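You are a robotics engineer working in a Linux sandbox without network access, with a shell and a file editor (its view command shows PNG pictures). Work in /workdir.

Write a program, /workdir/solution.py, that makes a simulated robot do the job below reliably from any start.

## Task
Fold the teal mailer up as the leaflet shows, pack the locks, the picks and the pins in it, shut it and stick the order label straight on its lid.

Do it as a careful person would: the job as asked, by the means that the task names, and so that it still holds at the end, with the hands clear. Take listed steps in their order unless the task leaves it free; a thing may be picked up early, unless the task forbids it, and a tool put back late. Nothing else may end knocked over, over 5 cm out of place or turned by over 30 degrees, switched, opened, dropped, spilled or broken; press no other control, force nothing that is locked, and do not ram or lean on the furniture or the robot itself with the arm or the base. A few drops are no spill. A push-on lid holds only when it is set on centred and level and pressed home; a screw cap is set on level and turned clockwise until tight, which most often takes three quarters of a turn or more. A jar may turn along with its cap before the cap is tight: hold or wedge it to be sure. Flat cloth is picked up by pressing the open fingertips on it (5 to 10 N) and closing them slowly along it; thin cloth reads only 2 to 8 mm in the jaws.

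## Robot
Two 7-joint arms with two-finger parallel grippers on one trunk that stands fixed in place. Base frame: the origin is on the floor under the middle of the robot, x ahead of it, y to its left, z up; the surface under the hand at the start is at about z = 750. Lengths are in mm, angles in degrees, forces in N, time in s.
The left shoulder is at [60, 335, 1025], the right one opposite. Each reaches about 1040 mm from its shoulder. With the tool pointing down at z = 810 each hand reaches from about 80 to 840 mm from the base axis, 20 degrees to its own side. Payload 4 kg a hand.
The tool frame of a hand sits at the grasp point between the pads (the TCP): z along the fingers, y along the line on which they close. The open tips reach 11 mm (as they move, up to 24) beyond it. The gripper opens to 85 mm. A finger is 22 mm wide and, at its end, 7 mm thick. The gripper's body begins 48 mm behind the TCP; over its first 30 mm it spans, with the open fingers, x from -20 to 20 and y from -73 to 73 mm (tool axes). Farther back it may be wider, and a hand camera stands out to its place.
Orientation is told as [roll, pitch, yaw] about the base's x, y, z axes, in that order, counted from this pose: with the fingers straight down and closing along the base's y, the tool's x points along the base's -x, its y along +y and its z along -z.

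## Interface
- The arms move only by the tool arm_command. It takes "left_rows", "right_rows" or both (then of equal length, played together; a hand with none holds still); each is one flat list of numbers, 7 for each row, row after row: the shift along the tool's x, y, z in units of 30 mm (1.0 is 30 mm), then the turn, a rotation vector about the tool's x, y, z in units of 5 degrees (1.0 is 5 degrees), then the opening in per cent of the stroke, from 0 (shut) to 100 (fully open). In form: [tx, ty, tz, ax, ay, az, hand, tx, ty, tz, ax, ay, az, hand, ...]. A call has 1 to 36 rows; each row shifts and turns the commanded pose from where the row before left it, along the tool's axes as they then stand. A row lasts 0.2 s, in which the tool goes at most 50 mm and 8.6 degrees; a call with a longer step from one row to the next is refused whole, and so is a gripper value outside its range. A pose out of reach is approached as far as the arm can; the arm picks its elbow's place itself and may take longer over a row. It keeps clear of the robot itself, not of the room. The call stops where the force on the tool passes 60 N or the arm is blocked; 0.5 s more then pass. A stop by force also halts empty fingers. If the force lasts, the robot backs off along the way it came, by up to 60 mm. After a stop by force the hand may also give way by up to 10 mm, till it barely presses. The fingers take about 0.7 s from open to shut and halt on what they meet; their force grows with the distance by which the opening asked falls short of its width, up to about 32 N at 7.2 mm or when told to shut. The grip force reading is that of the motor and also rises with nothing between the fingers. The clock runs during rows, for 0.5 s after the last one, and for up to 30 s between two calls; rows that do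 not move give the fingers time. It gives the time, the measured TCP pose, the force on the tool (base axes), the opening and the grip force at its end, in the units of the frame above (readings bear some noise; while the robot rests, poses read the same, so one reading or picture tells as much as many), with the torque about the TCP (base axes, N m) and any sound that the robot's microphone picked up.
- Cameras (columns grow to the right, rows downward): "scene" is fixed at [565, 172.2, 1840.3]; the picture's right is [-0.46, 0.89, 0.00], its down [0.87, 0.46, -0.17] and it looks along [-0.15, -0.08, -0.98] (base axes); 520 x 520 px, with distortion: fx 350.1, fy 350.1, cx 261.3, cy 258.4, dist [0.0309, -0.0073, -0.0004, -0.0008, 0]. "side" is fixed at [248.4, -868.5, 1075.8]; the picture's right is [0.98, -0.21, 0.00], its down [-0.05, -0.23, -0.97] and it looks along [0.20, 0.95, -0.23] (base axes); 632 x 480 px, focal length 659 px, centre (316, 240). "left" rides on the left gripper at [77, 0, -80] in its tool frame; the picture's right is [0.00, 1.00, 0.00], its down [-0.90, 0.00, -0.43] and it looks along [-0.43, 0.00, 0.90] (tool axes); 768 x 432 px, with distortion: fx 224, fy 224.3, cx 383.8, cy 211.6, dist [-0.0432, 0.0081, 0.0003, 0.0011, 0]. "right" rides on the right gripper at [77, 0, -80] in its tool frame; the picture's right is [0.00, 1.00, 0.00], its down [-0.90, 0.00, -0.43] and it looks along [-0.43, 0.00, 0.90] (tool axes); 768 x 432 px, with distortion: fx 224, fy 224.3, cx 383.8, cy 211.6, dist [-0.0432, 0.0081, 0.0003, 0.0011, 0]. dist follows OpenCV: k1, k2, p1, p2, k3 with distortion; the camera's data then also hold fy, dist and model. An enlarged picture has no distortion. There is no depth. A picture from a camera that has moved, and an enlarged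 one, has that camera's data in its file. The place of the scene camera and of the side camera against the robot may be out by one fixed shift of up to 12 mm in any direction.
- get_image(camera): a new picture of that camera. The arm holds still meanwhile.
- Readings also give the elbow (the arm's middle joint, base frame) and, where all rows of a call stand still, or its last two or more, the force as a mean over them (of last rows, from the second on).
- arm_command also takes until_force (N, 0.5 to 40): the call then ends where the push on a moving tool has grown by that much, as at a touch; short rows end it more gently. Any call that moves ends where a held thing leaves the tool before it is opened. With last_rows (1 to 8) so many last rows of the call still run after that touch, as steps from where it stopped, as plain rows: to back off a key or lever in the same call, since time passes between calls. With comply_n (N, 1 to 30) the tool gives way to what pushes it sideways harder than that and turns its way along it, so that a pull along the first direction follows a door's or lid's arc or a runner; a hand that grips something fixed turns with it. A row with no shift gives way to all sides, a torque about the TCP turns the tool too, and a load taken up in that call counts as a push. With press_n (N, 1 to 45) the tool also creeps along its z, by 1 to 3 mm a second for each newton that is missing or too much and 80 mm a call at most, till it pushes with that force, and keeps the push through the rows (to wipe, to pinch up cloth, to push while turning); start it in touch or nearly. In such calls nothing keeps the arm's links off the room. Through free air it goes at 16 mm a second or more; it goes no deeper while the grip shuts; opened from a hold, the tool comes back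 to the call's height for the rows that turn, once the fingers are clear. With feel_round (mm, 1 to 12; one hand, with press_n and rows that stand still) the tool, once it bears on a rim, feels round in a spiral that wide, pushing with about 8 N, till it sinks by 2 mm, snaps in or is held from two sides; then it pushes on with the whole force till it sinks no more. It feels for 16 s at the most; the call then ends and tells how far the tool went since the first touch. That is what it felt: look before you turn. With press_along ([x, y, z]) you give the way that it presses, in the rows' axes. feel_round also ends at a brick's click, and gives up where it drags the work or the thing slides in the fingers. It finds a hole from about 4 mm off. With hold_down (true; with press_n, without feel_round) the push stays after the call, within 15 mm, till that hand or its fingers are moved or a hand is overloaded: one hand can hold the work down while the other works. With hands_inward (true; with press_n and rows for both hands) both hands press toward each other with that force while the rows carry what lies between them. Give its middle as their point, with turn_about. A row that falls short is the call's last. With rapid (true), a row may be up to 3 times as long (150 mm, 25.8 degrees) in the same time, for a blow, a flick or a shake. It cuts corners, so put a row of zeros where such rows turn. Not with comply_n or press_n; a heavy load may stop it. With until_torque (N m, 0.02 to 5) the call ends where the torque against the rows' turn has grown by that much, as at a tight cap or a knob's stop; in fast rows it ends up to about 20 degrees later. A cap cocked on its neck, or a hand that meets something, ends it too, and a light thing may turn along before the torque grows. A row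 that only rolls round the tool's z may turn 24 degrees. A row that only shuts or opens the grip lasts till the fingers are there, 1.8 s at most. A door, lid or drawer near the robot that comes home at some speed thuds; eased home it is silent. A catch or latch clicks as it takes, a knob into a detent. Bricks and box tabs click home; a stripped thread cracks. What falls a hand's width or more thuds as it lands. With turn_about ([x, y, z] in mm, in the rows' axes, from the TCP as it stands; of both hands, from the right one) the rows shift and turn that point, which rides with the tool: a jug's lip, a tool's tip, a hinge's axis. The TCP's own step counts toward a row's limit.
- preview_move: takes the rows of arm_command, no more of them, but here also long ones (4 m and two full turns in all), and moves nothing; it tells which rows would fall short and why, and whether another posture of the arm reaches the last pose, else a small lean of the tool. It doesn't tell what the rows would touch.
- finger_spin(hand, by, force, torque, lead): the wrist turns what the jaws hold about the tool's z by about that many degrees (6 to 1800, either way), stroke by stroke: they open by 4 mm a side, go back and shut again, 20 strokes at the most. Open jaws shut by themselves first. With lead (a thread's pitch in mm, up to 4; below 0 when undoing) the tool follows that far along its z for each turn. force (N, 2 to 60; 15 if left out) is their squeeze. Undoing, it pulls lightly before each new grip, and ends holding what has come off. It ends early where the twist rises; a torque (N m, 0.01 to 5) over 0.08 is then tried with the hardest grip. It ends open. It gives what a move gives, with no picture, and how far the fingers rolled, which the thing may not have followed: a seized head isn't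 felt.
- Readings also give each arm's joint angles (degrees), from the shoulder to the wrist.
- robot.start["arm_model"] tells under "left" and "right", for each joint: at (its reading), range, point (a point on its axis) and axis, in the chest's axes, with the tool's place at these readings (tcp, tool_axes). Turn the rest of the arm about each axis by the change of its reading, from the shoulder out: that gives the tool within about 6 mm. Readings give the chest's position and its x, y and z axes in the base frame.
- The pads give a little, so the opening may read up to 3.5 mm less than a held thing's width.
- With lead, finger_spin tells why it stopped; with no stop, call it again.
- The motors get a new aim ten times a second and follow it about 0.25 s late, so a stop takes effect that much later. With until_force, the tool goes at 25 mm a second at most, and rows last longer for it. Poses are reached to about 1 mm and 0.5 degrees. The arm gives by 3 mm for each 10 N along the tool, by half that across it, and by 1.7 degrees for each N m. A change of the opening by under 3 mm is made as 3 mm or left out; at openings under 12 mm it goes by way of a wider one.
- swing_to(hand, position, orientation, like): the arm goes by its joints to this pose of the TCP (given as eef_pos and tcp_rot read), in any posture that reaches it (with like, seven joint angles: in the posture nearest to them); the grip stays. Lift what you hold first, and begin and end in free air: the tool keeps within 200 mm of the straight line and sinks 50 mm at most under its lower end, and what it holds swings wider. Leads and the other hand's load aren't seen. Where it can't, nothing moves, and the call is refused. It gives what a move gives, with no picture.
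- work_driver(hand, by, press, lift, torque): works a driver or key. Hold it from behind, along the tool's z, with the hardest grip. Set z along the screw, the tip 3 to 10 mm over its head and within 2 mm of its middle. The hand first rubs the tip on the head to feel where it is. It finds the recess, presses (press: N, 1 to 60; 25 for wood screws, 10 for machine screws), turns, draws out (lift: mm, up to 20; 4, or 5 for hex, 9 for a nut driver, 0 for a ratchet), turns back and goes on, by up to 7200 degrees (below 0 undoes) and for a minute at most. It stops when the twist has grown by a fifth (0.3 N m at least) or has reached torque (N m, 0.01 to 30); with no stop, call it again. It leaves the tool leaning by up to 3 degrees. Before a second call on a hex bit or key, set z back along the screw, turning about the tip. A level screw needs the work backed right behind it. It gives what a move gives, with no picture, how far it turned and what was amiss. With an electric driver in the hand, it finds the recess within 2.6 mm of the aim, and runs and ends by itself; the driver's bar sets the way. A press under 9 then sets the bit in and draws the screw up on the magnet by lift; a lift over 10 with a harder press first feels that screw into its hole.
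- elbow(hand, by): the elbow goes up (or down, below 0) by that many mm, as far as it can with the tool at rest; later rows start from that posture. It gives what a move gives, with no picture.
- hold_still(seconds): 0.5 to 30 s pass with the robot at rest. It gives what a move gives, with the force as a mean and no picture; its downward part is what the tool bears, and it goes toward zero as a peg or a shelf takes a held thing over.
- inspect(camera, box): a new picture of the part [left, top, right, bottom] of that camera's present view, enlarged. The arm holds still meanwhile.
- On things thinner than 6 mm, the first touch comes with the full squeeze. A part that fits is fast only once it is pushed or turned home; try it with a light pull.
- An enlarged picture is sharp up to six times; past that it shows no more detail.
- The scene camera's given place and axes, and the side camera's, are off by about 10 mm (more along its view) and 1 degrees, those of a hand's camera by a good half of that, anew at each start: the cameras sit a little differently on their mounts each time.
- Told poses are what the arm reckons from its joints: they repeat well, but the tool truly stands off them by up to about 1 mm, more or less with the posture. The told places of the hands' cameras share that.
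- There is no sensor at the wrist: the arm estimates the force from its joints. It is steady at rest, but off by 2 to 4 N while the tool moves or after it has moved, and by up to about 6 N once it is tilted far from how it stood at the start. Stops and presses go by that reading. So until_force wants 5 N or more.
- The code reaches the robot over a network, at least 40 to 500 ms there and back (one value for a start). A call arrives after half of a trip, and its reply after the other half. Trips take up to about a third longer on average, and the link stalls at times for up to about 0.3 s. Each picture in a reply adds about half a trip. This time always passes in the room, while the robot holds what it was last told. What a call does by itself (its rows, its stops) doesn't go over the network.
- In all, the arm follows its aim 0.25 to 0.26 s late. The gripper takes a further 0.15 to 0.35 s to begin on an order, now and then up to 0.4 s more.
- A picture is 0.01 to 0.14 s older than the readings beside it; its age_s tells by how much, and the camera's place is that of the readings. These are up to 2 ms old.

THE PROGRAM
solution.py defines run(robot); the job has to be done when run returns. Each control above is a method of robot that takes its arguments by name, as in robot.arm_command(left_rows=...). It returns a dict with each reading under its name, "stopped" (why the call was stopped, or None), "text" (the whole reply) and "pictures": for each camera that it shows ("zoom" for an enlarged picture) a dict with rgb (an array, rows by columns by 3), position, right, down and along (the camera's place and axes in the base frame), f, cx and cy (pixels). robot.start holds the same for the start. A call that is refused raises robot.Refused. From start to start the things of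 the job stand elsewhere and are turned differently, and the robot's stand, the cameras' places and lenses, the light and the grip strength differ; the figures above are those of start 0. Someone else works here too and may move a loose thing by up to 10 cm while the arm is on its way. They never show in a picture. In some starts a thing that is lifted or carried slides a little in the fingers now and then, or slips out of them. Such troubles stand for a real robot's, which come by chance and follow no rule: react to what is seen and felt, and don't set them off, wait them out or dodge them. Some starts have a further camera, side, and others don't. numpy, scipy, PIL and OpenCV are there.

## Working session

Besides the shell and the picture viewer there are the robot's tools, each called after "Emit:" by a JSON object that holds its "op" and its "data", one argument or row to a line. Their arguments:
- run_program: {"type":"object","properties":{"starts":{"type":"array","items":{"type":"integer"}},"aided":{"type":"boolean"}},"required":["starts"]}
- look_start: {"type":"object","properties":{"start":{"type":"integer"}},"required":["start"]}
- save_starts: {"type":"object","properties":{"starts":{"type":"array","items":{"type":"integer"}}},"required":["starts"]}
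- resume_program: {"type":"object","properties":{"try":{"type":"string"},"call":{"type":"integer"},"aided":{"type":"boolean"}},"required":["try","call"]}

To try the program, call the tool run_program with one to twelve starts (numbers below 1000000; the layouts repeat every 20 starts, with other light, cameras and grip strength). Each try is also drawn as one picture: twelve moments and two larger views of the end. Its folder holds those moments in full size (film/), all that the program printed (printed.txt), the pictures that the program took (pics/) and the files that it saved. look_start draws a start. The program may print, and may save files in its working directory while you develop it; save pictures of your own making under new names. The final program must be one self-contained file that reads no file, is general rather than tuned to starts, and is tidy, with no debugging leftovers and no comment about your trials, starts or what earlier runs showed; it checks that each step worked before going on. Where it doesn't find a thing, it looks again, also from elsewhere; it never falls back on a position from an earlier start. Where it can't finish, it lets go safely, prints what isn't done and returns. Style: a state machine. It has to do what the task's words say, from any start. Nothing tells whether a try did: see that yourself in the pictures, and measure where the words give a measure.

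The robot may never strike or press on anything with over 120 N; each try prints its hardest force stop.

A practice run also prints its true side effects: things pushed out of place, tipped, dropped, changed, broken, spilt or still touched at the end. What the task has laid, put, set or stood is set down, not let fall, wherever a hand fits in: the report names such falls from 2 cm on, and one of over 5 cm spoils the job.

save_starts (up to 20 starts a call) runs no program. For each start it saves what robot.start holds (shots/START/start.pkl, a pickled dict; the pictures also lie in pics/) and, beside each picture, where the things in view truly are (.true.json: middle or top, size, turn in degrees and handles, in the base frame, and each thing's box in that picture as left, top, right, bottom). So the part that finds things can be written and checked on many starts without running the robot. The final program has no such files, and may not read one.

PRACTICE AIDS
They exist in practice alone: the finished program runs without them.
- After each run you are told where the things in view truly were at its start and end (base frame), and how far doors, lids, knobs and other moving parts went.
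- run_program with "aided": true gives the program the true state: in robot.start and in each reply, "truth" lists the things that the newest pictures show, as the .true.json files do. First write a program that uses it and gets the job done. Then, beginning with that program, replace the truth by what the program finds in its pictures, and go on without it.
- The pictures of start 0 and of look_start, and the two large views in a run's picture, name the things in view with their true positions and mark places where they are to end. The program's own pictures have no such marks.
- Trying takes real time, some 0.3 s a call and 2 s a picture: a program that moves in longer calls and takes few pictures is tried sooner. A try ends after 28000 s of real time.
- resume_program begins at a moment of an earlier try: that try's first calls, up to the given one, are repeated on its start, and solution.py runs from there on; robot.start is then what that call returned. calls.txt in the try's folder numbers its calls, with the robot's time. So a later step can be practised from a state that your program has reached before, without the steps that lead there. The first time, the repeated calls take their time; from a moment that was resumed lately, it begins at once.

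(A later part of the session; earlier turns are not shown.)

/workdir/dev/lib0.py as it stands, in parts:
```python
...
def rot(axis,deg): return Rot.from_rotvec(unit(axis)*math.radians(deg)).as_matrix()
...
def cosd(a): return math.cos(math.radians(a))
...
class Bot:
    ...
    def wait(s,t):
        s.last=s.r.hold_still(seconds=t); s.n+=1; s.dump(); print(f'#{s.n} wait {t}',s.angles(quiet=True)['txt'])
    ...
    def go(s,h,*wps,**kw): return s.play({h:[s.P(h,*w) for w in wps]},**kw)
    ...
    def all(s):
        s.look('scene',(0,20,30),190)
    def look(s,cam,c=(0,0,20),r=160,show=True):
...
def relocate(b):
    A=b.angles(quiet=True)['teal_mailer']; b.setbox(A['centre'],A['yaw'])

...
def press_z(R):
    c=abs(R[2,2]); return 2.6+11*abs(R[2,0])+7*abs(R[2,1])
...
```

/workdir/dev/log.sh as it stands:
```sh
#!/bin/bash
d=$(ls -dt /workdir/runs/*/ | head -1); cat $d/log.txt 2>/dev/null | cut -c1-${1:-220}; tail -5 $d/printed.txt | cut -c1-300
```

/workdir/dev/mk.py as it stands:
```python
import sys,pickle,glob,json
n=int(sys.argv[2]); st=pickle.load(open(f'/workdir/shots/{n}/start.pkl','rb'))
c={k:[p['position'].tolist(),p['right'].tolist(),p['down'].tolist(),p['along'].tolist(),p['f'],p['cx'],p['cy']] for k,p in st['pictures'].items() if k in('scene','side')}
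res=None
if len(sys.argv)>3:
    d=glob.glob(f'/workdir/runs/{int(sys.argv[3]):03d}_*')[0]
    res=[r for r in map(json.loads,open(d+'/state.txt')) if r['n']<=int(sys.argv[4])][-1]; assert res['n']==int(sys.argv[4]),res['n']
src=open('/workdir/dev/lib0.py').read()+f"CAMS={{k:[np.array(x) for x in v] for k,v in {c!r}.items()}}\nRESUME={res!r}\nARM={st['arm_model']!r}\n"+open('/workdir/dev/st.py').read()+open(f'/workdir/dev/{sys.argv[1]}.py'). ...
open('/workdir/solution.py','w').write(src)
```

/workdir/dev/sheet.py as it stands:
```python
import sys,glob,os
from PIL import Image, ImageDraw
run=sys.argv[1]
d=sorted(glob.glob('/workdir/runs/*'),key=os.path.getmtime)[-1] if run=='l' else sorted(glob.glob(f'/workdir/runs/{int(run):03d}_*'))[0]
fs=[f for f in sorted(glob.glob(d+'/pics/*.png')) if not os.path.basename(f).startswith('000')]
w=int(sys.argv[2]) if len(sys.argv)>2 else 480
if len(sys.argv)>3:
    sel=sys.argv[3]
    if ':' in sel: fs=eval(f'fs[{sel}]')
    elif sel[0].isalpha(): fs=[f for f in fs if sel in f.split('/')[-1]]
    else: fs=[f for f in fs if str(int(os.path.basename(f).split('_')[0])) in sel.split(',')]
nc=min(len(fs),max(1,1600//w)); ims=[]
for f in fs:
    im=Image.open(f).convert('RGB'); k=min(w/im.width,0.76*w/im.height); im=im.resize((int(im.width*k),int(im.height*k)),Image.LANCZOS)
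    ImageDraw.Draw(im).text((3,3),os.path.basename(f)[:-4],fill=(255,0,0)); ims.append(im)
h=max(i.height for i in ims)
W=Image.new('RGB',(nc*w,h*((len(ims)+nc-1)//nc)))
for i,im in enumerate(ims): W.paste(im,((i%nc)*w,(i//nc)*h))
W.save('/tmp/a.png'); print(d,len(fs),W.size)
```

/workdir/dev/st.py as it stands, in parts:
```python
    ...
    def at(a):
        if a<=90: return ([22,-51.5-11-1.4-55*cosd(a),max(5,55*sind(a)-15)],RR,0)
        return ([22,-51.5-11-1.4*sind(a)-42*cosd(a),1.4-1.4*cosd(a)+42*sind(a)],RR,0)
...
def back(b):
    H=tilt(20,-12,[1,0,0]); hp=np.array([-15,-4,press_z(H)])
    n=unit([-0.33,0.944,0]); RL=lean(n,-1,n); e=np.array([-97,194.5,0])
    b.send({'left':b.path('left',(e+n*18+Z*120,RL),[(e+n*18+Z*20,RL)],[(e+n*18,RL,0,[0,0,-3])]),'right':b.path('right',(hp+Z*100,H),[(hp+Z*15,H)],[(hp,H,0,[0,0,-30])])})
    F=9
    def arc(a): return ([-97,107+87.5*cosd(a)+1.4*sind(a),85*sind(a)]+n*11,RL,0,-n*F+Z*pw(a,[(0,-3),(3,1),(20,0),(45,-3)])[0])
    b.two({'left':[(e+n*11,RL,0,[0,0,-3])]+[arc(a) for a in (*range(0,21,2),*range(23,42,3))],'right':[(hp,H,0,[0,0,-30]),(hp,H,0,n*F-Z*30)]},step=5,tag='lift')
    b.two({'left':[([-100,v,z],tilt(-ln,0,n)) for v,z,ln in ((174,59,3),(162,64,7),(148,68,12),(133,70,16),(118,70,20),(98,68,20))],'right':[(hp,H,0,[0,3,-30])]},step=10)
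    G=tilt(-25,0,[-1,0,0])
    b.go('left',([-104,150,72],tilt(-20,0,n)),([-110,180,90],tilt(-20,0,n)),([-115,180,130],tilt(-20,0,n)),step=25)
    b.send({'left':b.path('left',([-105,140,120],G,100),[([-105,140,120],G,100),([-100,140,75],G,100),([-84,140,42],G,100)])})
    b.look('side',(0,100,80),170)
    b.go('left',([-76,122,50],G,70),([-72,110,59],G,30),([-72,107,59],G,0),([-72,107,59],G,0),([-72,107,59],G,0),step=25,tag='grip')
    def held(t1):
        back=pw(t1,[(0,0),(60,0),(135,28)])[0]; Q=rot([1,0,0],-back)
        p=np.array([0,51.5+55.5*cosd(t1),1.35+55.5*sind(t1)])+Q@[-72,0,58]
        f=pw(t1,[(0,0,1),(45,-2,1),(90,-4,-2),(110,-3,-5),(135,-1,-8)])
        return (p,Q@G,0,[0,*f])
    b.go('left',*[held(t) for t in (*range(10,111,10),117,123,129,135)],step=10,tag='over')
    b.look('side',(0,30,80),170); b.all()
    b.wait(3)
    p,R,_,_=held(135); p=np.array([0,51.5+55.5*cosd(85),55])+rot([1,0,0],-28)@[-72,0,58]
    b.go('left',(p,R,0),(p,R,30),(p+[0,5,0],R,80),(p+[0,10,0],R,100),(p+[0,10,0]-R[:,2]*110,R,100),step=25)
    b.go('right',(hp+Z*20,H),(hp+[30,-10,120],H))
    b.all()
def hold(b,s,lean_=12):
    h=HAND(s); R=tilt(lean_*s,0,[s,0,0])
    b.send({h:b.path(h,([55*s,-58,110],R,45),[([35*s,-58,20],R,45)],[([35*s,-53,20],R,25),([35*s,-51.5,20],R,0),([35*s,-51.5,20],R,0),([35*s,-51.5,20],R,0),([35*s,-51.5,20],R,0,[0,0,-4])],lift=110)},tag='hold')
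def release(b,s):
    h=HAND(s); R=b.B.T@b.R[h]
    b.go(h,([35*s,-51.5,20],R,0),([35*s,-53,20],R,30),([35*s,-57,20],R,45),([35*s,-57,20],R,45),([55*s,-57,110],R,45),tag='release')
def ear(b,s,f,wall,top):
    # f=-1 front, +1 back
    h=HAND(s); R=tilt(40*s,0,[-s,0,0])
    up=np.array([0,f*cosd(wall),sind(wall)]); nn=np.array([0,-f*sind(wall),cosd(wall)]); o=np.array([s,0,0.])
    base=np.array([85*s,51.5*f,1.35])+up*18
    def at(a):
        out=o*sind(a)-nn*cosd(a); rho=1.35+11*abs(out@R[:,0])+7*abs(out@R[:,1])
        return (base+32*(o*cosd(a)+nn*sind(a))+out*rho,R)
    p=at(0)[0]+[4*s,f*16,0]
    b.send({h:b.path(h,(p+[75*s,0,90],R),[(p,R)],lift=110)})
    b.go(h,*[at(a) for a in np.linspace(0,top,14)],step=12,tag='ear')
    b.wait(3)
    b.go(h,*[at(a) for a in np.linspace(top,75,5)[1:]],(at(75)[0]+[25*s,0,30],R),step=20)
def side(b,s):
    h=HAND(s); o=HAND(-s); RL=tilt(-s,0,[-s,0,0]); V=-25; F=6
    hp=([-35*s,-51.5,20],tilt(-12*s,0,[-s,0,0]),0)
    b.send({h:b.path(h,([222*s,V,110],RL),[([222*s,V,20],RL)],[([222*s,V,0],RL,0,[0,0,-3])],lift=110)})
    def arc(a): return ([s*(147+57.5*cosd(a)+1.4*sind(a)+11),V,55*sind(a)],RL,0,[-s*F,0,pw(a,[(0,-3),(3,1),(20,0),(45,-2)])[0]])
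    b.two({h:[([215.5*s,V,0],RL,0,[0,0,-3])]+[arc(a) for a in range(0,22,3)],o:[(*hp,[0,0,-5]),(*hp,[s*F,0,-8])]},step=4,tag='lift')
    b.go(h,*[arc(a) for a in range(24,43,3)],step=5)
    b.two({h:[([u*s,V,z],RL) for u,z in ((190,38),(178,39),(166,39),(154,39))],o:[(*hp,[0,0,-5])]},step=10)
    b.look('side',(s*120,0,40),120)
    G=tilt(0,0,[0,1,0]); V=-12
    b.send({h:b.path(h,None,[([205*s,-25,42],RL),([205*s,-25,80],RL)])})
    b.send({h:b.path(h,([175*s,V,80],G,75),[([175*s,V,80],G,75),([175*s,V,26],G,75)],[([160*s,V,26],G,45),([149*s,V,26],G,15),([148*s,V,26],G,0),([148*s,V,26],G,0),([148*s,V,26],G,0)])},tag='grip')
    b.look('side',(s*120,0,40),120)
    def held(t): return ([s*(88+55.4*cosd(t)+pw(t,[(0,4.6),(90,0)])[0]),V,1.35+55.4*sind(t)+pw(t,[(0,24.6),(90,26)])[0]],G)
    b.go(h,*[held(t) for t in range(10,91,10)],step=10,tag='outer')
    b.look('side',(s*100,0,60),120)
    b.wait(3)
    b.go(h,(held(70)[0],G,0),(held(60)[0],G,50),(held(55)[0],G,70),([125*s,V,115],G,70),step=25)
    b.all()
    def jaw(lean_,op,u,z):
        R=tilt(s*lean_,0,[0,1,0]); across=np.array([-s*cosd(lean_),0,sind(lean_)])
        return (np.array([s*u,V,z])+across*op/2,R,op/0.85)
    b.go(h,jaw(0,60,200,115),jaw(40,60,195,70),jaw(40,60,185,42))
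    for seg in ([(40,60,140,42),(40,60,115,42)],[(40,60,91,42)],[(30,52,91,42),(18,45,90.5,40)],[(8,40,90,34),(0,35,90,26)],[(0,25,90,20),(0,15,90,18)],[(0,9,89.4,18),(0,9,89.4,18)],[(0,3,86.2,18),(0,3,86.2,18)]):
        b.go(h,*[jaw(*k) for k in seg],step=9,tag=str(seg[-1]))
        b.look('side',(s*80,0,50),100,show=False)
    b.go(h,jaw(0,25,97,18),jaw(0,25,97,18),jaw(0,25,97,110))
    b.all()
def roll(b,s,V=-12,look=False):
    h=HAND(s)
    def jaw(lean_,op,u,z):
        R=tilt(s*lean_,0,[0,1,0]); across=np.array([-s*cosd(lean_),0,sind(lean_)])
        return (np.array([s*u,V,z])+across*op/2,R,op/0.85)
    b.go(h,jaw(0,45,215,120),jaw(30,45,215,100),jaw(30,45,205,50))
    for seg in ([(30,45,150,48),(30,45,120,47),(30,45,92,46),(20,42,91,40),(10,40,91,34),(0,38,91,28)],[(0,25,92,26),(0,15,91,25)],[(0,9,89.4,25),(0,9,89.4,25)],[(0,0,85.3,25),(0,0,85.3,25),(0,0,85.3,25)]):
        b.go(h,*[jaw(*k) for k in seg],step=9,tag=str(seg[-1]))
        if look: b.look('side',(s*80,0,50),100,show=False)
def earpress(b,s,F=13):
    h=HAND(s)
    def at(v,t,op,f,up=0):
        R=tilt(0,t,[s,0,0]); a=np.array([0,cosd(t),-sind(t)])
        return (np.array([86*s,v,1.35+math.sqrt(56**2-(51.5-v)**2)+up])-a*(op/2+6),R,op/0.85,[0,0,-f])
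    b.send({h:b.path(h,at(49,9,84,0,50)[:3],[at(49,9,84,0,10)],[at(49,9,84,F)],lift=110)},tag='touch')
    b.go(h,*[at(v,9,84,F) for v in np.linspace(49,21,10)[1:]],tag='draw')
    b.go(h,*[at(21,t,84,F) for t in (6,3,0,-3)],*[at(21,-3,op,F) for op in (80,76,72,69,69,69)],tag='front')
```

Emit:
{"op": "resume_program", "data": {
  "try": "021_start0",
  "call": 59,
  "aided": true
}}

```text
start 0: the program ran to its end; ended at 210 s after 24 calls; force stops 0; side effects: none; picture: runs/024_start0/film.png
truly, at the start (base frame, mm): teal mailer middle [387.0, 94.0, 751.0], turned -90.0 degrees; locks middle [470.0, 456.0, 767.0], turned -99.0 degrees; teal mailer inside top [391.0, 94.0, 753.0], turned -90.0 degrees; picks middle [333.0, 484.0, 767.0], turned -97.0 degrees; pins middle [401.0, 470.0, 767.0], turned -106.0 degrees; order label middle [396.0, -253.0, 825.0], turned -89.0 degrees; goods board middle [401.0, 470.0, 754.0], turned -102.0 degrees; teal mailer right outer wall middle [387.0, -22.0, 751.0], turned to -0.0 degrees (shut 90.0, open 0.0); parcel middle [592.0, 620.0, 785.0], turned -90.0 degrees; teal mailer right front ear middle [310.0, -13.0, 751.0], turned to -0.0 degrees (shut 90.0, open 0.0); teal mailer right wall top middle [387.0, -53.0, 751.0], turned to -0.0 degrees (shut 90.0, open 0.0); teal mailer front wall middle [308.0, 94.0, 751.0], turned to 0.0 degrees (shut 90.0, open 0.0); teal mailer right back ear middle [465.0, -13.0, 751.0], turned to 0.0 degrees (shut 90.0, open 0.0); teal mailer back wall middle [466.0, 94.0, 751.0], turned to -0.0 degrees (shut 90.0, open 0.0); teal mailer right inner wall middle [387.0, -83.0, 751.0], turned to -0.0 degrees (shut 90.0, open 0.0); label cassette middle [620.0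, 420.0, 774.0], turned -90.0 degrees
truly, at the end (base frame, mm): teal mailer middle [412.0, 191.0, 751.0], turned -106.0 degrees; locks middle [470.0, 456.0, 767.0], turned -99.0 degrees; teal mailer inside top [416.0, 190.0, 753.0], turned -106.0 degrees; picks middle [333.0, 484.0, 767.0], turned -97.0 degrees; pins middle [401.0, 470.0, 767.0], turned -106.0 degrees; order label middle [396.0, -253.0, 825.0], turned -89.0 degrees; teal mailer left front ear middle [401.0, 283.0, 782.0], turned to 88.6 degrees (shut 90.0, open 0.0); teal mailer front wall middle [356.0, 207.0, 778.0], turned to 76.0 degrees (shut 90.0, open 0.0); teal mailer left back ear middle [476.0, 263.0, 784.0], turned to 82.7 degrees (shut 90.0, open 0.0); teal mailer left lid wing middle [545.0, 253.0, 837.0], turned to -0.5 degrees (shut 90.0, open 0.0); teal mailer left outer wall middle [445.0, 302.0, 752.0], turned to 0.0 degrees (shut 90.0, open 0.0); teal mailer lid middle [517.0, 160.0, 837.0], turned to -23.2 degrees (shut 90.0, open 0.0); teal mailer back wall middle [472.0, 173.0, 777.0], turned to 66.9 degrees (shut 90.0, open 0.0); teal mailer left wall top middle [453.0, 332.0, 752.0], turned to -0.0 degrees (shut 90.0, open 0.0); teal mailer right inner wall middle [375.0, 63.0, 825.0], turned to 2.7 degrees (shut 90.0, open 0.0); teal mailer right front ear middle [354.0, 119.0, 782.0], turned to 89.4 degrees (shut 90.0, open 0.0)
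truly, parts that move: teal mailer right outer wall turns from 90 (shut) to 0 (open) degrees: -0 at the start, -0 to 63.3 on the way, 52.7 at the end; teal mailer right front ear turns from 90 (shut) to 0 (open) degrees: -0 at the start, -0 to 89.6 on the way, 89.4 at the end; teal mailer right wall top turns from 90 (shut) to 0 (open) degrees: -0 at the start, -0 to 33.3 on the way, 32.3 at the end; teal mailer front wall turns from 90 (shut) to 0 (open) degrees: 0 at the start, 0 to 90 on the way, 76 at the end; teal mailer right back ear turns from 90 (shut) to 0 (open) degrees: 0 at the start, 0 to 85.6 on the way, 85.4 at the end; teal mailer back wall turns from 90 (shut) to 0 (open) degrees: -0 at the start, -0 to 67 on the way, 66.9 at the end; teal mailer right inner wall turns from 90 (shut) to 0 (open) degrees: -0 at the start, -0 to 5 on the way, 2.7 at the end; teal mailer left front ear turns from 90 (shut) to 0 (open) degrees: 88.8 at the start, 88.6 to 88.8 on the way, 88.6 at the end
```

```bash
cd /workdir; dev/log.sh; python3 dev/sheet.py l 400 2:
```

```text
#60 release l[-55 -58 110] | Lback_ear=85 Lfront_ear=89 Louter=1 Rback_ear=86 Rfront_ear=90 Rinner=1 Router=47 Rwall_top=24 box(-1,-1,1) -0deg front=76
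#62 touch l[-86 1 61] F(2 0 5) | back=66 box(0,0,2) -0deg
#63 draw l[-86 -29 52] F(1 1 6) | box(0,0,1) -0deg
#64 front l[-86 -22 40] | Lback_ear=83 Louter=0 box(1,6,1) -2deg front=77
#66    front=76
#67  r[186 -11 62] | box(0,0,1) 0deg front=76
#68 (0, 38, 91, 28) r[72 -11 29] | Rback_ear=85 Rfront_ear=89 Rinner=5 Router=63 Rwall_top=33 back=67 box(-92,19,2) -13deg
#70 (0, 15, 91, 25) r[84 -12 26] | Rinner=4 Router=56 Rwall_top=31 box(-94,19,1) -13deg
#72 (0, 9, 89.4, 25) r[85 -11 26] | Router=55 box(-95,19,1) -13deg
#74 (0, 0, 85.3, 25) r[85 -11 26] | Router=54 Rwall_top=32 box(-95,19,1) -14deg
#77  l[-169 -1 150] | Router=53 box(-96,19,1) -14deg
#79  r[200 -11 151] | Rinner=3 box(-97,18,1) -14deg lid=-23
#81 wait 5 
/workdir/runs/024_start0 11 (1600, 912)
```

View /tmp/a.png

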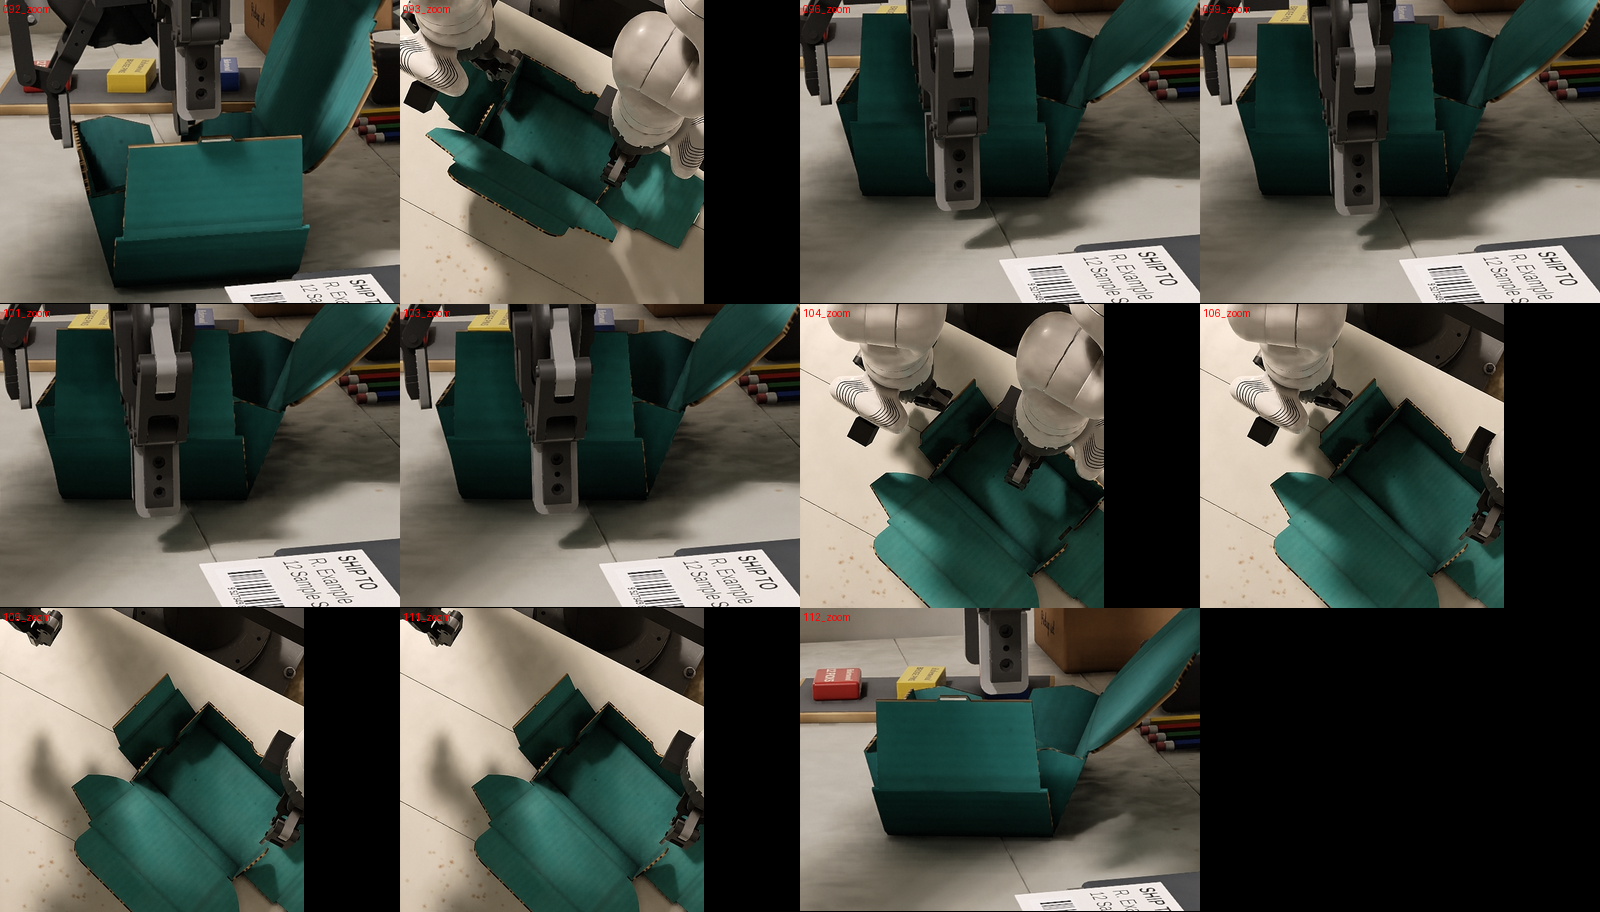

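```bash
cd /workdir; python3 - <<'E'
s=open('dev/st.py').read()
s=s[:s.index('def earpress')]
s=s.replace("hp=np.array([-15,-4,press_z(H)])","hp=np.array([-15,-24,press_z(H)])")
s=s.replace("[(0,0),(60,0),(135,28)]","[(0,0),(60,0),(135,28),(170,28)]")
s=s.replace("(135,-1,-8)])","(135,-1,-8),(146,0,-18),(165,0,-22)])")
s=s.replace("""    b.look('side',(0,30,80),170); b.all()
    b.wait(3)
    p,R,_,_=held(135); p=np.array([0,51.5+55.5*cosd(85),55])+rot([1,0,0],-28)@[-72,0,58]
    b.go('left',(p,R,0),""","""    for seg in ((140,144,148),(152,156,160)):
        b.go('left',*[held(t) for t in seg],step=5,tag='over'); b.look('side',(0,30,60),120)
    b.all(); b.wait(3)
    p,R,_,_=held(135); p=np.array([0,51.5+55.5*cosd(100),55])+rot([1,0,0],-28)@[-72,0,58]
    b.go('left',*[held(t) for t in (150,140,125,110)],(p,R,0),""")
s=s.replace("    b.look('side',(0,100,80),170)\n","")
s=s.replace("def ear(b,s,f,wall,top):","def ear(b,s,f,wall,top,a0=0):").replace("p=at(0)[0]+[4*s,f*16,0]","p=at(a0-28)[0]+[6*s,0,0]").replace("np.linspace(0,top,14)","np.linspace(a0,top,14)")
open('dev/st.py','w').write(s)
E
cat > dev/e7.py <<'E'
def run(robot):
    b=Bot(robot); b.all(); relocate(b); back(b); b.look('side',(0,30,80),170)
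E
python3 dev/mk.py e7 0 18 8
```

```text
(no output)
```

Emit:
{"op": "resume_program", "data": {
  "try": "018_start0",
  "call": 8,
  "aided": true
}}

```text
start 0: the program ran to its end; ended at 74 s after 18 calls; force stops 0; side effects: none; picture: runs/025_start0/film.png
truly, at the start (base frame, mm): teal mailer middle [387.0, 94.0, 751.0], turned -90.0 degrees; locks middle [470.0, 456.0, 767.0], turned -99.0 degrees; teal mailer inside top [391.0, 94.0, 753.0], turned -90.0 degrees; picks middle [333.0, 484.0, 767.0], turned -97.0 degrees; pins middle [401.0, 470.0, 767.0], turned -106.0 degrees; order label middle [396.0, -253.0, 825.0], turned -89.0 degrees; goods board middle [401.0, 470.0, 754.0], turned -102.0 degrees; teal mailer right outer wall middle [387.0, -22.0, 751.0], turned to -0.0 degrees (shut 90.0, open 0.0); parcel middle [592.0, 620.0, 785.0], turned -90.0 degrees; teal mailer right front ear middle [310.0, -13.0, 751.0], turned to -0.0 degrees (shut 90.0, open 0.0); teal mailer right wall top middle [387.0, -53.0, 751.0], turned to -0.0 degrees (shut 90.0, open 0.0); teal mailer front wall middle [308.0, 94.0, 751.0], turned to 0.0 degrees (shut 90.0, open 0.0); teal mailer right back ear middle [465.0, -13.0, 751.0], turned to 0.0 degrees (shut 90.0, open 0.0); teal mailer back wall middle [466.0, 94.0, 751.0], turned to -0.0 degrees (shut 90.0, open 0.0); teal mailer right inner wall middle [387.0, -83.0, 751.0], turned to -0.0 degrees (shut 90.0, open 0.0); label cassette middle [620.0, 420.0, 774.0], turned -90.0 degrees
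truly, at the end (base frame, mm): teal mailer middle [386.0, 94.0, 751.0], turned -90.0 degrees; locks middle [470.0, 456.0, 767.0], turned -99.0 degrees; teal mailer inside top [390.0, 94.0, 753.0], turned -90.0 degrees; picks middle [333.0, 484.0, 767.0], turned -97.0 degrees; pins middle [401.0, 470.0, 767.0], turned -106.0 degrees; order label middle [396.0, -253.0, 825.0], turned -89.0 degrees; teal mailer left lid wing middle [479.0, 191.0, 840.0], turned to -0.2 degrees (shut 90.0, open 0.0); teal mailer front wall middle [321.0, 93.0, 775.0], turned to 60.4 degrees (shut 90.0, open 0.0); teal mailer tuck flap middle [534.0, 94.0, 888.0], turned to -0.0 degrees (shut 90.0, open 0.0); teal mailer lid middle [478.0, 94.0, 839.0], turned to -45.6 degrees (shut 90.0, open 0.0); teal mailer back wall middle [439.0, 94.0, 779.0], turned to 86.9 degrees (shut 90.0, open 0.0); teal mailer right front ear middle [322.0, -14.0, 774.0], turned to 0.0 degrees (shut 90.0, open 0.0); teal mailer right lid wing middle [479.0, -3.0, 840.0], turned to 0.2 degrees (shut 90.0, open 0.0); teal mailer right outer wall middle [386.0, -22.0, 752.0], turned to 0.1 degrees (shut 90.0, open 0.0); teal mailer right back ear middle [453.0, -9.0, 777.0], turned to -36.1 degrees (shut 90.0, open 0.0); teal mailer left front ear middle [322.0, 201.0, 774.0], turned to -0.0 degrees (shut 90.0, open 0.0)
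truly, parts that move: teal mailer right outer wall turns from 90 (shut) to 0 (open) degrees: -0 at the start, -0 to 0.4 on the way, 0.1 at the end; teal mailer right front ear turns from 90 (shut) to 0 (open) degrees: -0 at the start, -0 to -0 on the way, 0 at the end; teal mailer right wall top turns from 90 (shut) to 0 (open) degrees: -0 at the start, -0 to -0 on the way, -0 at the end; teal mailer front wall turns from 90 (shut) to 0 (open) degrees: 0 at the start, 0 to 75.9 on the way, 60.4 at the end; teal mailer right back ear turns from 90 (shut) to 0 (open) degrees: 0 at the start, -36.1 to 0 on the way, -36.1 at the end; teal mailer back wall turns from 90 (shut) to 0 (open) degrees: -0 at the start, -0 to 157.7 on the way, 86.9 at the end; teal mailer right inner wall turns from 90 (shut) to 0 (open) degrees: -0 at the start, -0 to -0 on the way, -0 at the end; teal mailer left front ear turns from 90 (shut) to 0 (open) degrees: 0 at the start, 0 to 0 on the way, -0 at the end
```

```bash
cd /workdir; dev/log.sh; python3 dev/sheet.py l 500 1:
```

```text
#9    box(-1,-1,2) -0deg front=76
#10  l[-104 211 0] F(-1 -1 4) r[-12 -26 6] d18 F(2 -3 30) | box(0,0,1) -0deg front=60
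#11 lift l[-100 185 56] d8 F(-3 10 4) r[-12 -26 6] d15 F(5 -12 31) | Llid_wing=12 back=1 lid=35
#12  l[-100 98 68] F(1 4 2) r[-12 -26 6] d17 F(1 -6 32) | back=10 lid=95
#13  l[-115 181 131] | Llid_wing=1 back=0
#14  l[-84 140 43] | lid=45
#15 grip l[-72 107 60] F(3 1 2) op3.2 | back=4 box(1,1,1) -0deg lid=86
#16 over l[-72 42 93] d6 F(2 4 6) op3.2 | Llid_wing=0 back=129 box(0,0,1) -0deg lid=-66
#17 over l[-72 34 83] d10 F(1 4 17) op2.9 | Lback_ear=-16 back=143 lid=-81
#18    Lback_ear=-18 back=144
#19 over l[-72 29 76] d14 F(2 4 23) op3.2 | Lback_ear=-44 back=152 lid=-91
#20    Lback_ear=-61 back=156 lid=-95
#21    Lback_ear=-65 back=158 lid=-96
#22 wait 3 Lback_ear=-66
#23  l[-118 125 195] F(1 -0 3) | Lback_ear=-36 back=87 lid=-45
#24  r[15 -34 128] | Rback_ear=-36 box(1,-0,1) -0deg lid=-46
/workdir/runs/025_start0 5 (1500, 760)
```

View /tmp/a.png

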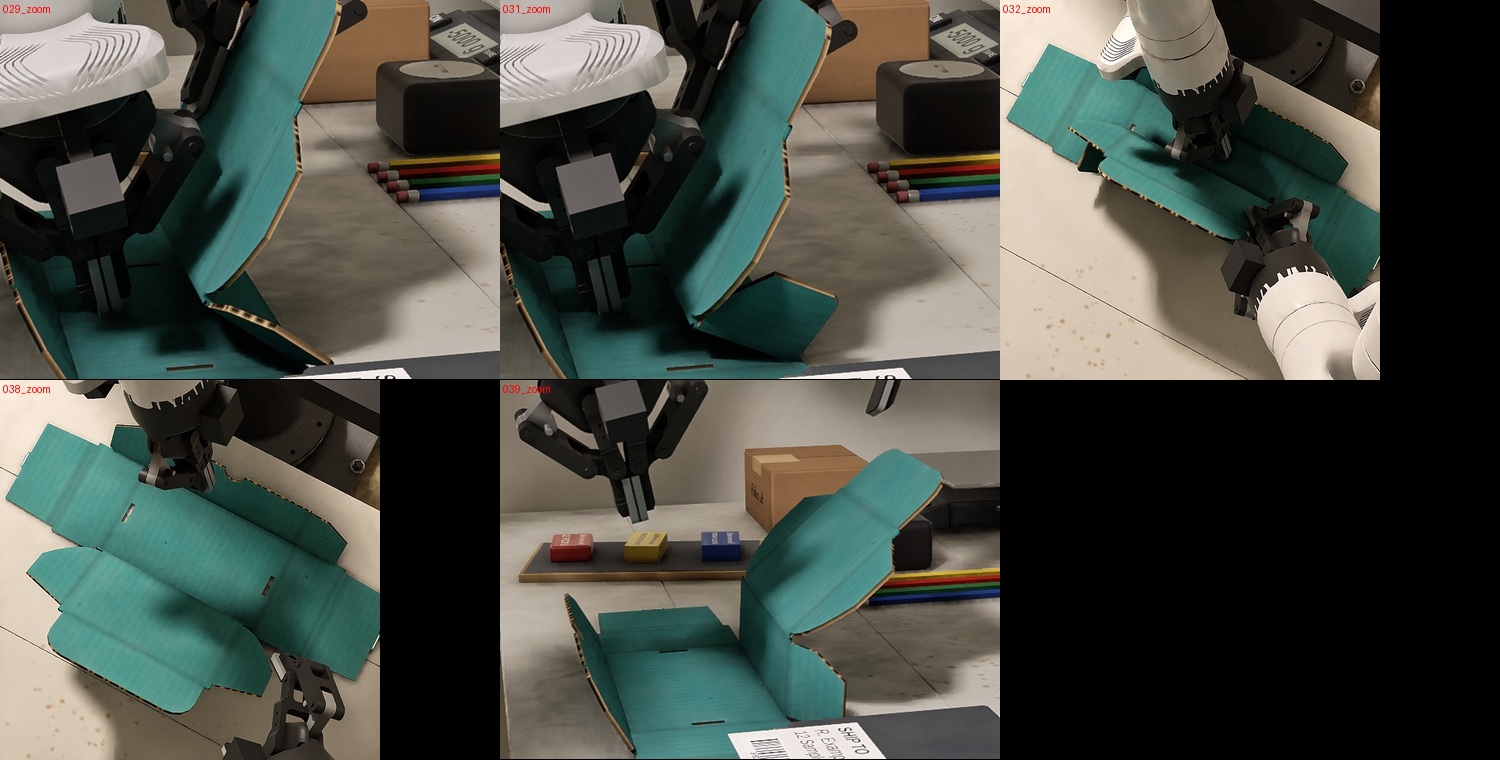

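```bash
cd /workdir; python3 - <<'E'
s=open('dev/st.py').read()
s=s.replace("hp=np.array([-15,-24,press_z(H)])","hp=np.array([-15,-4,press_z(H)])")
s=s.replace("""    for seg in ((140,144,148),(152,156,160)):
        b.go('left',*[held(t) for t in seg],step=5,tag='over'); b.look('side',(0,30,60),120)
    b.all(); b.wait(3)
""","""    b.go('right',(hp+[0,-3,20],H),(hp+[30,-20,120],H))
    b.go('left',*[held(t) for t in range(139,161,3)],step=5,tag='over')
    b.wait(4)
""")
s=s.replace("""    b.go('right',(hp+Z*20,H),(hp+[30,-10,120],H))
    b.all()""","    b.all()")
s=s.replace("p=at(a0-28)[0]+[6*s,0,0]","p=at(a0)[0]+[4*s,f*16,0]")
a=s.index("    def jaw(lean_,op,u,z):"); e=s.index("def roll(")
s=s[:a]+s[e:]
import re
a=s.index('def side(');e=s.index('def roll(')
s=s[:a]+re.sub(r"    b.look\(.*\n","",s[a:e])+s[e:]
open('dev/st.py','w').write(s)
E
cat > dev/e7.py <<'E'
def run(robot):
    b=Bot(robot); b.all(); relocate(b); back(b)
    relocate(b); hold(b,1); relocate(b); ear(b,-1,-1,90,158); ear(b,-1,1,86,160,-36)
    b.go('left',([-170,0,150],b.B.T@b.R['left']))
    release(b,1); b.go('right',([170,-50,150],b.B.T@b.R['right'])); b.all(); relocate(b)
    hold(b,-1); relocate(b); ear(b,1,-1,90,158); ear(b,1,1,86,160,-36); b.all(); relocate(b)
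    side(b,1); relocate(b); roll(b,1,look=True); b.all()
E
python3 dev/mk.py e7 0 18 8
```

```text
(no output)
```

Emit:
{"op": "resume_program", "data": {
  "try": "018_start0",
  "call": 8,
  "aided": true
}}

```text
start 0: the program ran to its end; ended at 187 s after 56 calls; force stops 0; side effects: order box front is still touched; order box right side is still touched; order box right inner is still touched; picture: runs/026_start0/film.png
truly, at the start (base frame, mm): teal mailer middle [387.0, 94.0, 751.0], turned -90.0 degrees; locks middle [470.0, 456.0, 767.0], turned -99.0 degrees; teal mailer inside top [391.0, 94.0, 753.0], turned -90.0 degrees; picks middle [333.0, 484.0, 767.0], turned -97.0 degrees; pins middle [401.0, 470.0, 767.0], turned -106.0 degrees; order label middle [396.0, -253.0, 825.0], turned -89.0 degrees; goods board middle [401.0, 470.0, 754.0], turned -102.0 degrees; teal mailer right outer wall middle [387.0, -22.0, 751.0], turned to -0.0 degrees (shut 90.0, open 0.0); parcel middle [592.0, 620.0, 785.0], turned -90.0 degrees; teal mailer right front ear middle [310.0, -13.0, 751.0], turned to -0.0 degrees (shut 90.0, open 0.0); teal mailer right wall top middle [387.0, -53.0, 751.0], turned to -0.0 degrees (shut 90.0, open 0.0); teal mailer front wall middle [308.0, 94.0, 751.0], turned to 0.0 degrees (shut 90.0, open 0.0); teal mailer right back ear middle [465.0, -13.0, 751.0], turned to 0.0 degrees (shut 90.0, open 0.0); teal mailer back wall middle [466.0, 94.0, 751.0], turned to -0.0 degrees (shut 90.0, open 0.0); teal mailer right inner wall middle [387.0, -83.0, 751.0], turned to -0.0 degrees (shut 90.0, open 0.0); label cassette middle [620.0, 420.0, 774.0], turned -90.0 degrees
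truly, at the end (base frame, mm): teal mailer middle [385.0, 92.0, 752.0], turned -90.0 degrees; locks middle [470.0, 456.0, 767.0], turned -99.0 degrees; teal mailer inside top [389.0, 92.0, 753.0], turned -90.0 degrees; picks middle [333.0, 484.0, 767.0], turned -97.0 degrees; pins middle [401.0, 470.0, 767.0], turned -106.0 degrees; order label middle [396.0, -253.0, 825.0], turned -89.0 degrees; teal mailer right wall top middle [385.0, 6.0, 809.0], turned to 48.6 degrees (shut 90.0, open 0.0); teal mailer right inner wall middle [385.0, 16.0, 785.0], turned to 117.1 degrees (shut 90.0, open 0.0); teal mailer right outer wall middle [385.0, 4.0, 779.0], turned to 89.8 degrees (shut 90.0, open 0.0); teal mailer right front ear middle [356.0, 7.0, 778.0], turned to 89.5 degrees (shut 90.0, open 0.0); teal mailer front wall middle [334.0, 93.0, 779.0], turned to 89.8 degrees (shut 90.0, open 0.0); teal mailer right back ear middle [422.0, 7.0, 783.0], turned to 89.4 degrees (shut 90.0, open 0.0); teal mailer left front ear middle [357.0, 177.0, 778.0], turned to 90.2 degrees (shut 90.0, open 0.0); teal mailer left back ear middle [423.0, 178.0, 783.0], turned to 87.1 degrees (shut 90.0, open 0.0); teal mailer left outer wall middle [386.0, 208.0, 752.0], turned to 0.7 degrees (shut 90.0, open 0.0); teal mailer back wall middle [444.0, 92.0, 778.0], turned to 75.0 degrees (shut 90.0, open 0.0)
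truly, parts that move: teal mailer right outer wall turns from 90 (shut) to 0 (open) degrees: -0 at the start, -0 to 90.1 on the way, 89.8 at the end; teal mailer right front ear turns from 90 (shut) to 0 (open) degrees: -0 at the start, -0 to 156 on the way, 89.5 at the end; teal mailer right wall top turns from 90 (shut) to 0 (open) degrees: -0 at the start, -0 to 57.1 on the way, 48.6 at the end; teal mailer front wall turns from 90 (shut) to 0 (open) degrees: 0 at the start, 0 to 90 on the way, 89.8 at the end; teal mailer right back ear turns from 90 (shut) to 0 (open) degrees: 0 at the start, -29.4 to 152.7 on the way, 89.4 at the end; teal mailer back wall turns from 90 (shut) to 0 (open) degrees: -0 at the start, -0 to 157.8 on the way, 75 at the end; teal mailer right inner wall turns from 90 (shut) to 0 (open) degrees: -0 at the start, -5.8 to 117.1 on the way, 117.1 at the end; teal mailer left front ear turns from 90 (shut) to 0 (open) degrees: 0 at the start, 0 to 156.7 on the way, 90.2 at the end
```

```bash
cd /workdir; dev/log.sh | tail -n +8; python3 dev/sheet.py l 400 -8:
```

```text
#16 over l[-72 40 92] d5 F(1 3 7) op3.2 | back=133 box(1,-0,1) -0deg lid=-70
#17  r[16 -24 128] | box(-0,-1,2) -0deg
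#18 over l[-72 32 81] d20 F(1 8 40) op3.2 | Lback_ear=-18 back=146 box(-0,-2,1) -0deg lid=-86
#19 wait 4 Lback_ear=-59 Llid_wing=1 Rlid_wing=1 back=158 lid=-97
#20  l[-118 125 195] | Rback_ear=-29 back=86 box(-1,1,1) -0deg lid=-43
#22 hold r[35 -51 21] d4 F(-1 -0 5) op2.9 | back=84 box(2,1,2) -0deg front=90
   TEXT ['the left upper arm leant on something, up to 13 N']
#23  l[-121 -77 20] F(1 0 3) | back=83 box(0,0,2) -0deg
#24 ear l[-61 -28 20] F(-2 4 4) | Lback_ear=-28 Lfront_ear=156 back=82 box(-0,-1,2) -0deg
#25 wait 3 Lfront_ear=157
#26  l[-129 -24 50] | Lfront_ear=90 box(0,0,1) -0deg
#27  l[-107 96 18] F(3 1 4) | box(0,0,2) -0deg
#28 ear l[-57 31 21] | Lback_ear=153 back=77 lid=-45
#29 wait 3 Lback_ear=152 back=76 lid=-46
#30  l[-128 24 52] | Lback_ear=87 box(-0,-1,2) -0deg
#31  l[-169 -2 151] | Rback_ear=-26
#32 release r[55 -56 112] | box(1,-0,1) -0deg front=76
#33  r[171 -50 151] | 
#35 hold l[-34 -52 20] F(2 -1 6) op2.9 | box(0,0,2) -0deg front=90 lid=-47
#36  r[121 -76 20] | 
#37 ear r[61 -29 20] | Rfront_ear=156
#38 wait 3 Rfront_ear=153 box(-1,-2,2) -0deg
#39  r[130 -23 50] | Rfront_ear=88 box(-1,-1,2) -0deg
#40  r[108 97 18] | box(-0,-1,2) -0deg
#41 ear r[58 32 22] | Rback_ear=153 box(-1,-1,2) -0deg
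#42 wait 3 Rback_ear=150 back=72 box(-1,0,2) -0deg
#43  r[129 24 53] | Rback_ear=86 box(-0,-1,2) -0deg
#45  r[222 -26 -0] | box(-1,0,2) -0deg
#46 lift r[212 -24 21] d3 F(4 -1 -0) l[-34 -52 20] d3 F(-3 1 12) op3.2 | Rinner=6 Router=5 Rwall_top=6 box(-0,-1,2) -0deg
#47  r[201 -25 37] d3 F(6 -0 3) | Rinner=16 Router=0 Rwall_top=25 box(-0,-1,1) -0deg
#48  r[155 -25 40] F(3 -1 1) l[-36 -53 19] F(-2 -0 8) op2.9 | Rinner=34 Router=7 Rwall_top=54 box(-2,-1,2) -0deg
#49  r[204 -25 81] | Rinner=14 Router=1 Rwall_top=24 back=73 box(-0,-1,2) -0deg
#50 grip r[147 -13 27] op2.9 | Rinner=36 Router=3 Rwall_top=51
#51 outer r[88 -12 83] F(2 1 -3) op2.9 | Louter=1 Rback_ear=88 Rfront_ear=89 Rinner=-6 Router=87 Rwall_top=9 box(-1,-1,2) -0deg tilt 1
#52 wait 3 box(-1,-1,3) -0deg tilt 1
#53  r[125 -12 116] | Rback_ear=86 Rfront_ear=88 Rinner=4 Router=47 Rwall_top=21 box(-1,-1,2) -0deg
#55  r[186 -12 62] | box(0,0,2) -0deg
#56 (0, 38, 91, 28) r[70 -12 30] d3 | Rback_ear=95 Rfront_ear=90 Rinner=79 Router=90 Rwall_top=57 back=74 box(-1,0,2) -0deg
#58 (0, 15, 91, 25) r[81 -12 27] d3 F(-3 -2 2) op21.2 | Rback_ear=89 Rfront_ear=89 Rinner=108 Router=89 Rwall_top=51 box(2,-1,2) -0deg
#60 (0, 9, 89.4, 25) r[83 -12 26] F(-4 -2 2) op17.3 | Rfront_ear=90 Rinner=116 Router=90 Rwall_top=48 box(2,-1,1) -0deg
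#62 (0, 0, 85.3, 25) r[83 -12 27] d3 F(-3 -2 2) op16.7 | Rinner=117 back=75 box(2,-1,2) -0deg
/workdir/runs/026_start0 8 (1600, 608)
```

View /tmp/a.png

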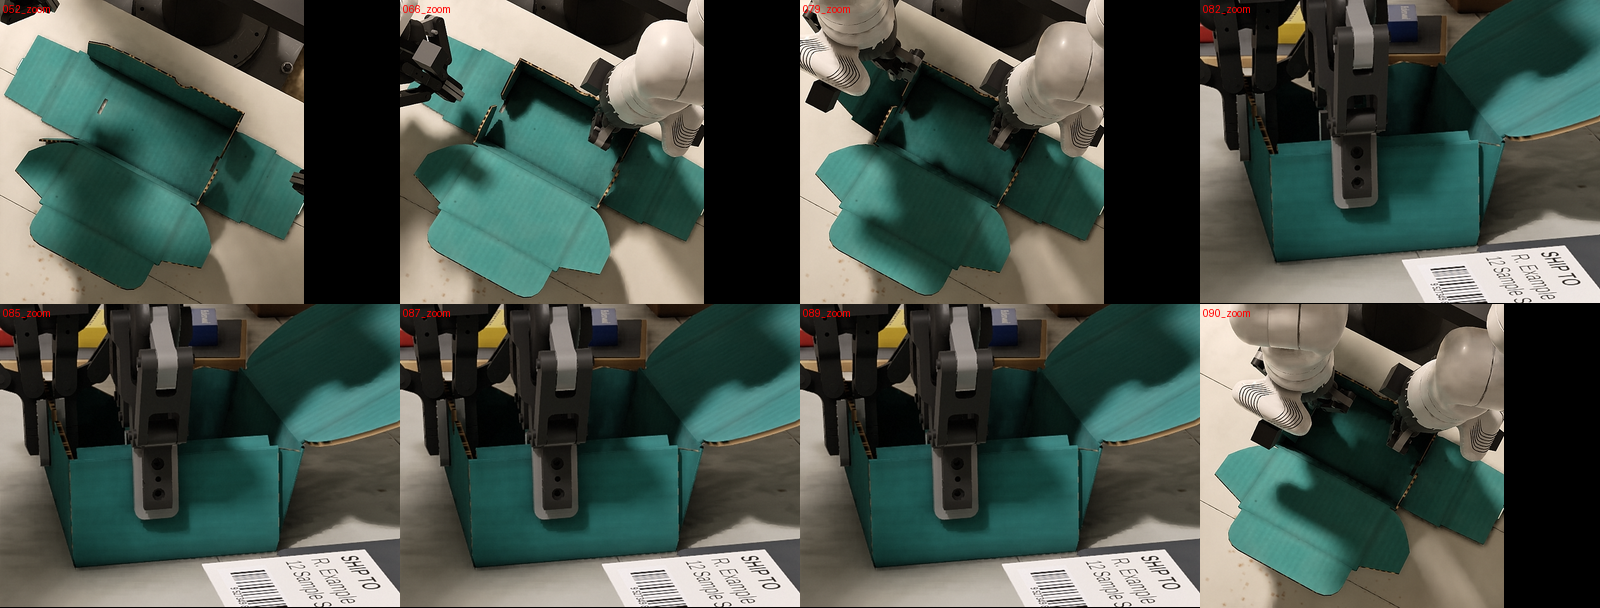

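```bash
cd /workdir; ls runs/002_start0/pics runs/003_start0/pics | head -70 | tr '\n' ' '; grep -n "inspect\|get_image" runs/002_start0/solution.py | head -20
```

```text
runs/002_start0/pics: 000_left.json 000_left.png 000_right.json 000_right.png 000_scene.json 000_scene.png 000_side.json 000_side.png 003_right.json 003_right.png 004_zoom.json 004_zoom.png 006_zoom.json 006_zoom.png 008_right.json 008_right.png 009_zoom.json 009_zoom.png 011_zoom.json 011_zoom.png 012_zoom.json 012_zoom.png 013_zoom.json 013_zoom.png 017_right.json 017_right.png 018_zoom.json 018_zoom.png 019_zoom.json 019_zoom.png 020_zoom.json 020_zoom.png  runs/003_start0/pics: 000_left.json 000_left.png 000_right.json 000_right.png 000_scene.json 000_scene.png 000_side.json 000_side.png 011_zoom.json 011_zoom.png 018_zoom.json 018_zoom.png 024_zoom.json 024_zoom.png 025_right.json 025_right.png 026_left.json 026_left.png 43:    r=robot.get_image(camera='right'); print(r['text'])
44:    r=robot.inspect(camera='side',box=[400,110,632,300]); print(r['text'])
45:    r=robot.inspect(camera='side',box=[400,240,632,470])
47:    r=robot.get_image(camera='right')
49:        r=robot.inspect(camera='right',box=box)
53:    r=robot.get_image(camera='right')
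54:    r=robot.inspect(camera='right',box=[180,20,400,200])
55:    r=robot.inspect(camera='right',box=[370,20,590,200])
56:    r=robot.inspect(camera='right',box=[270,140,500,300])
```

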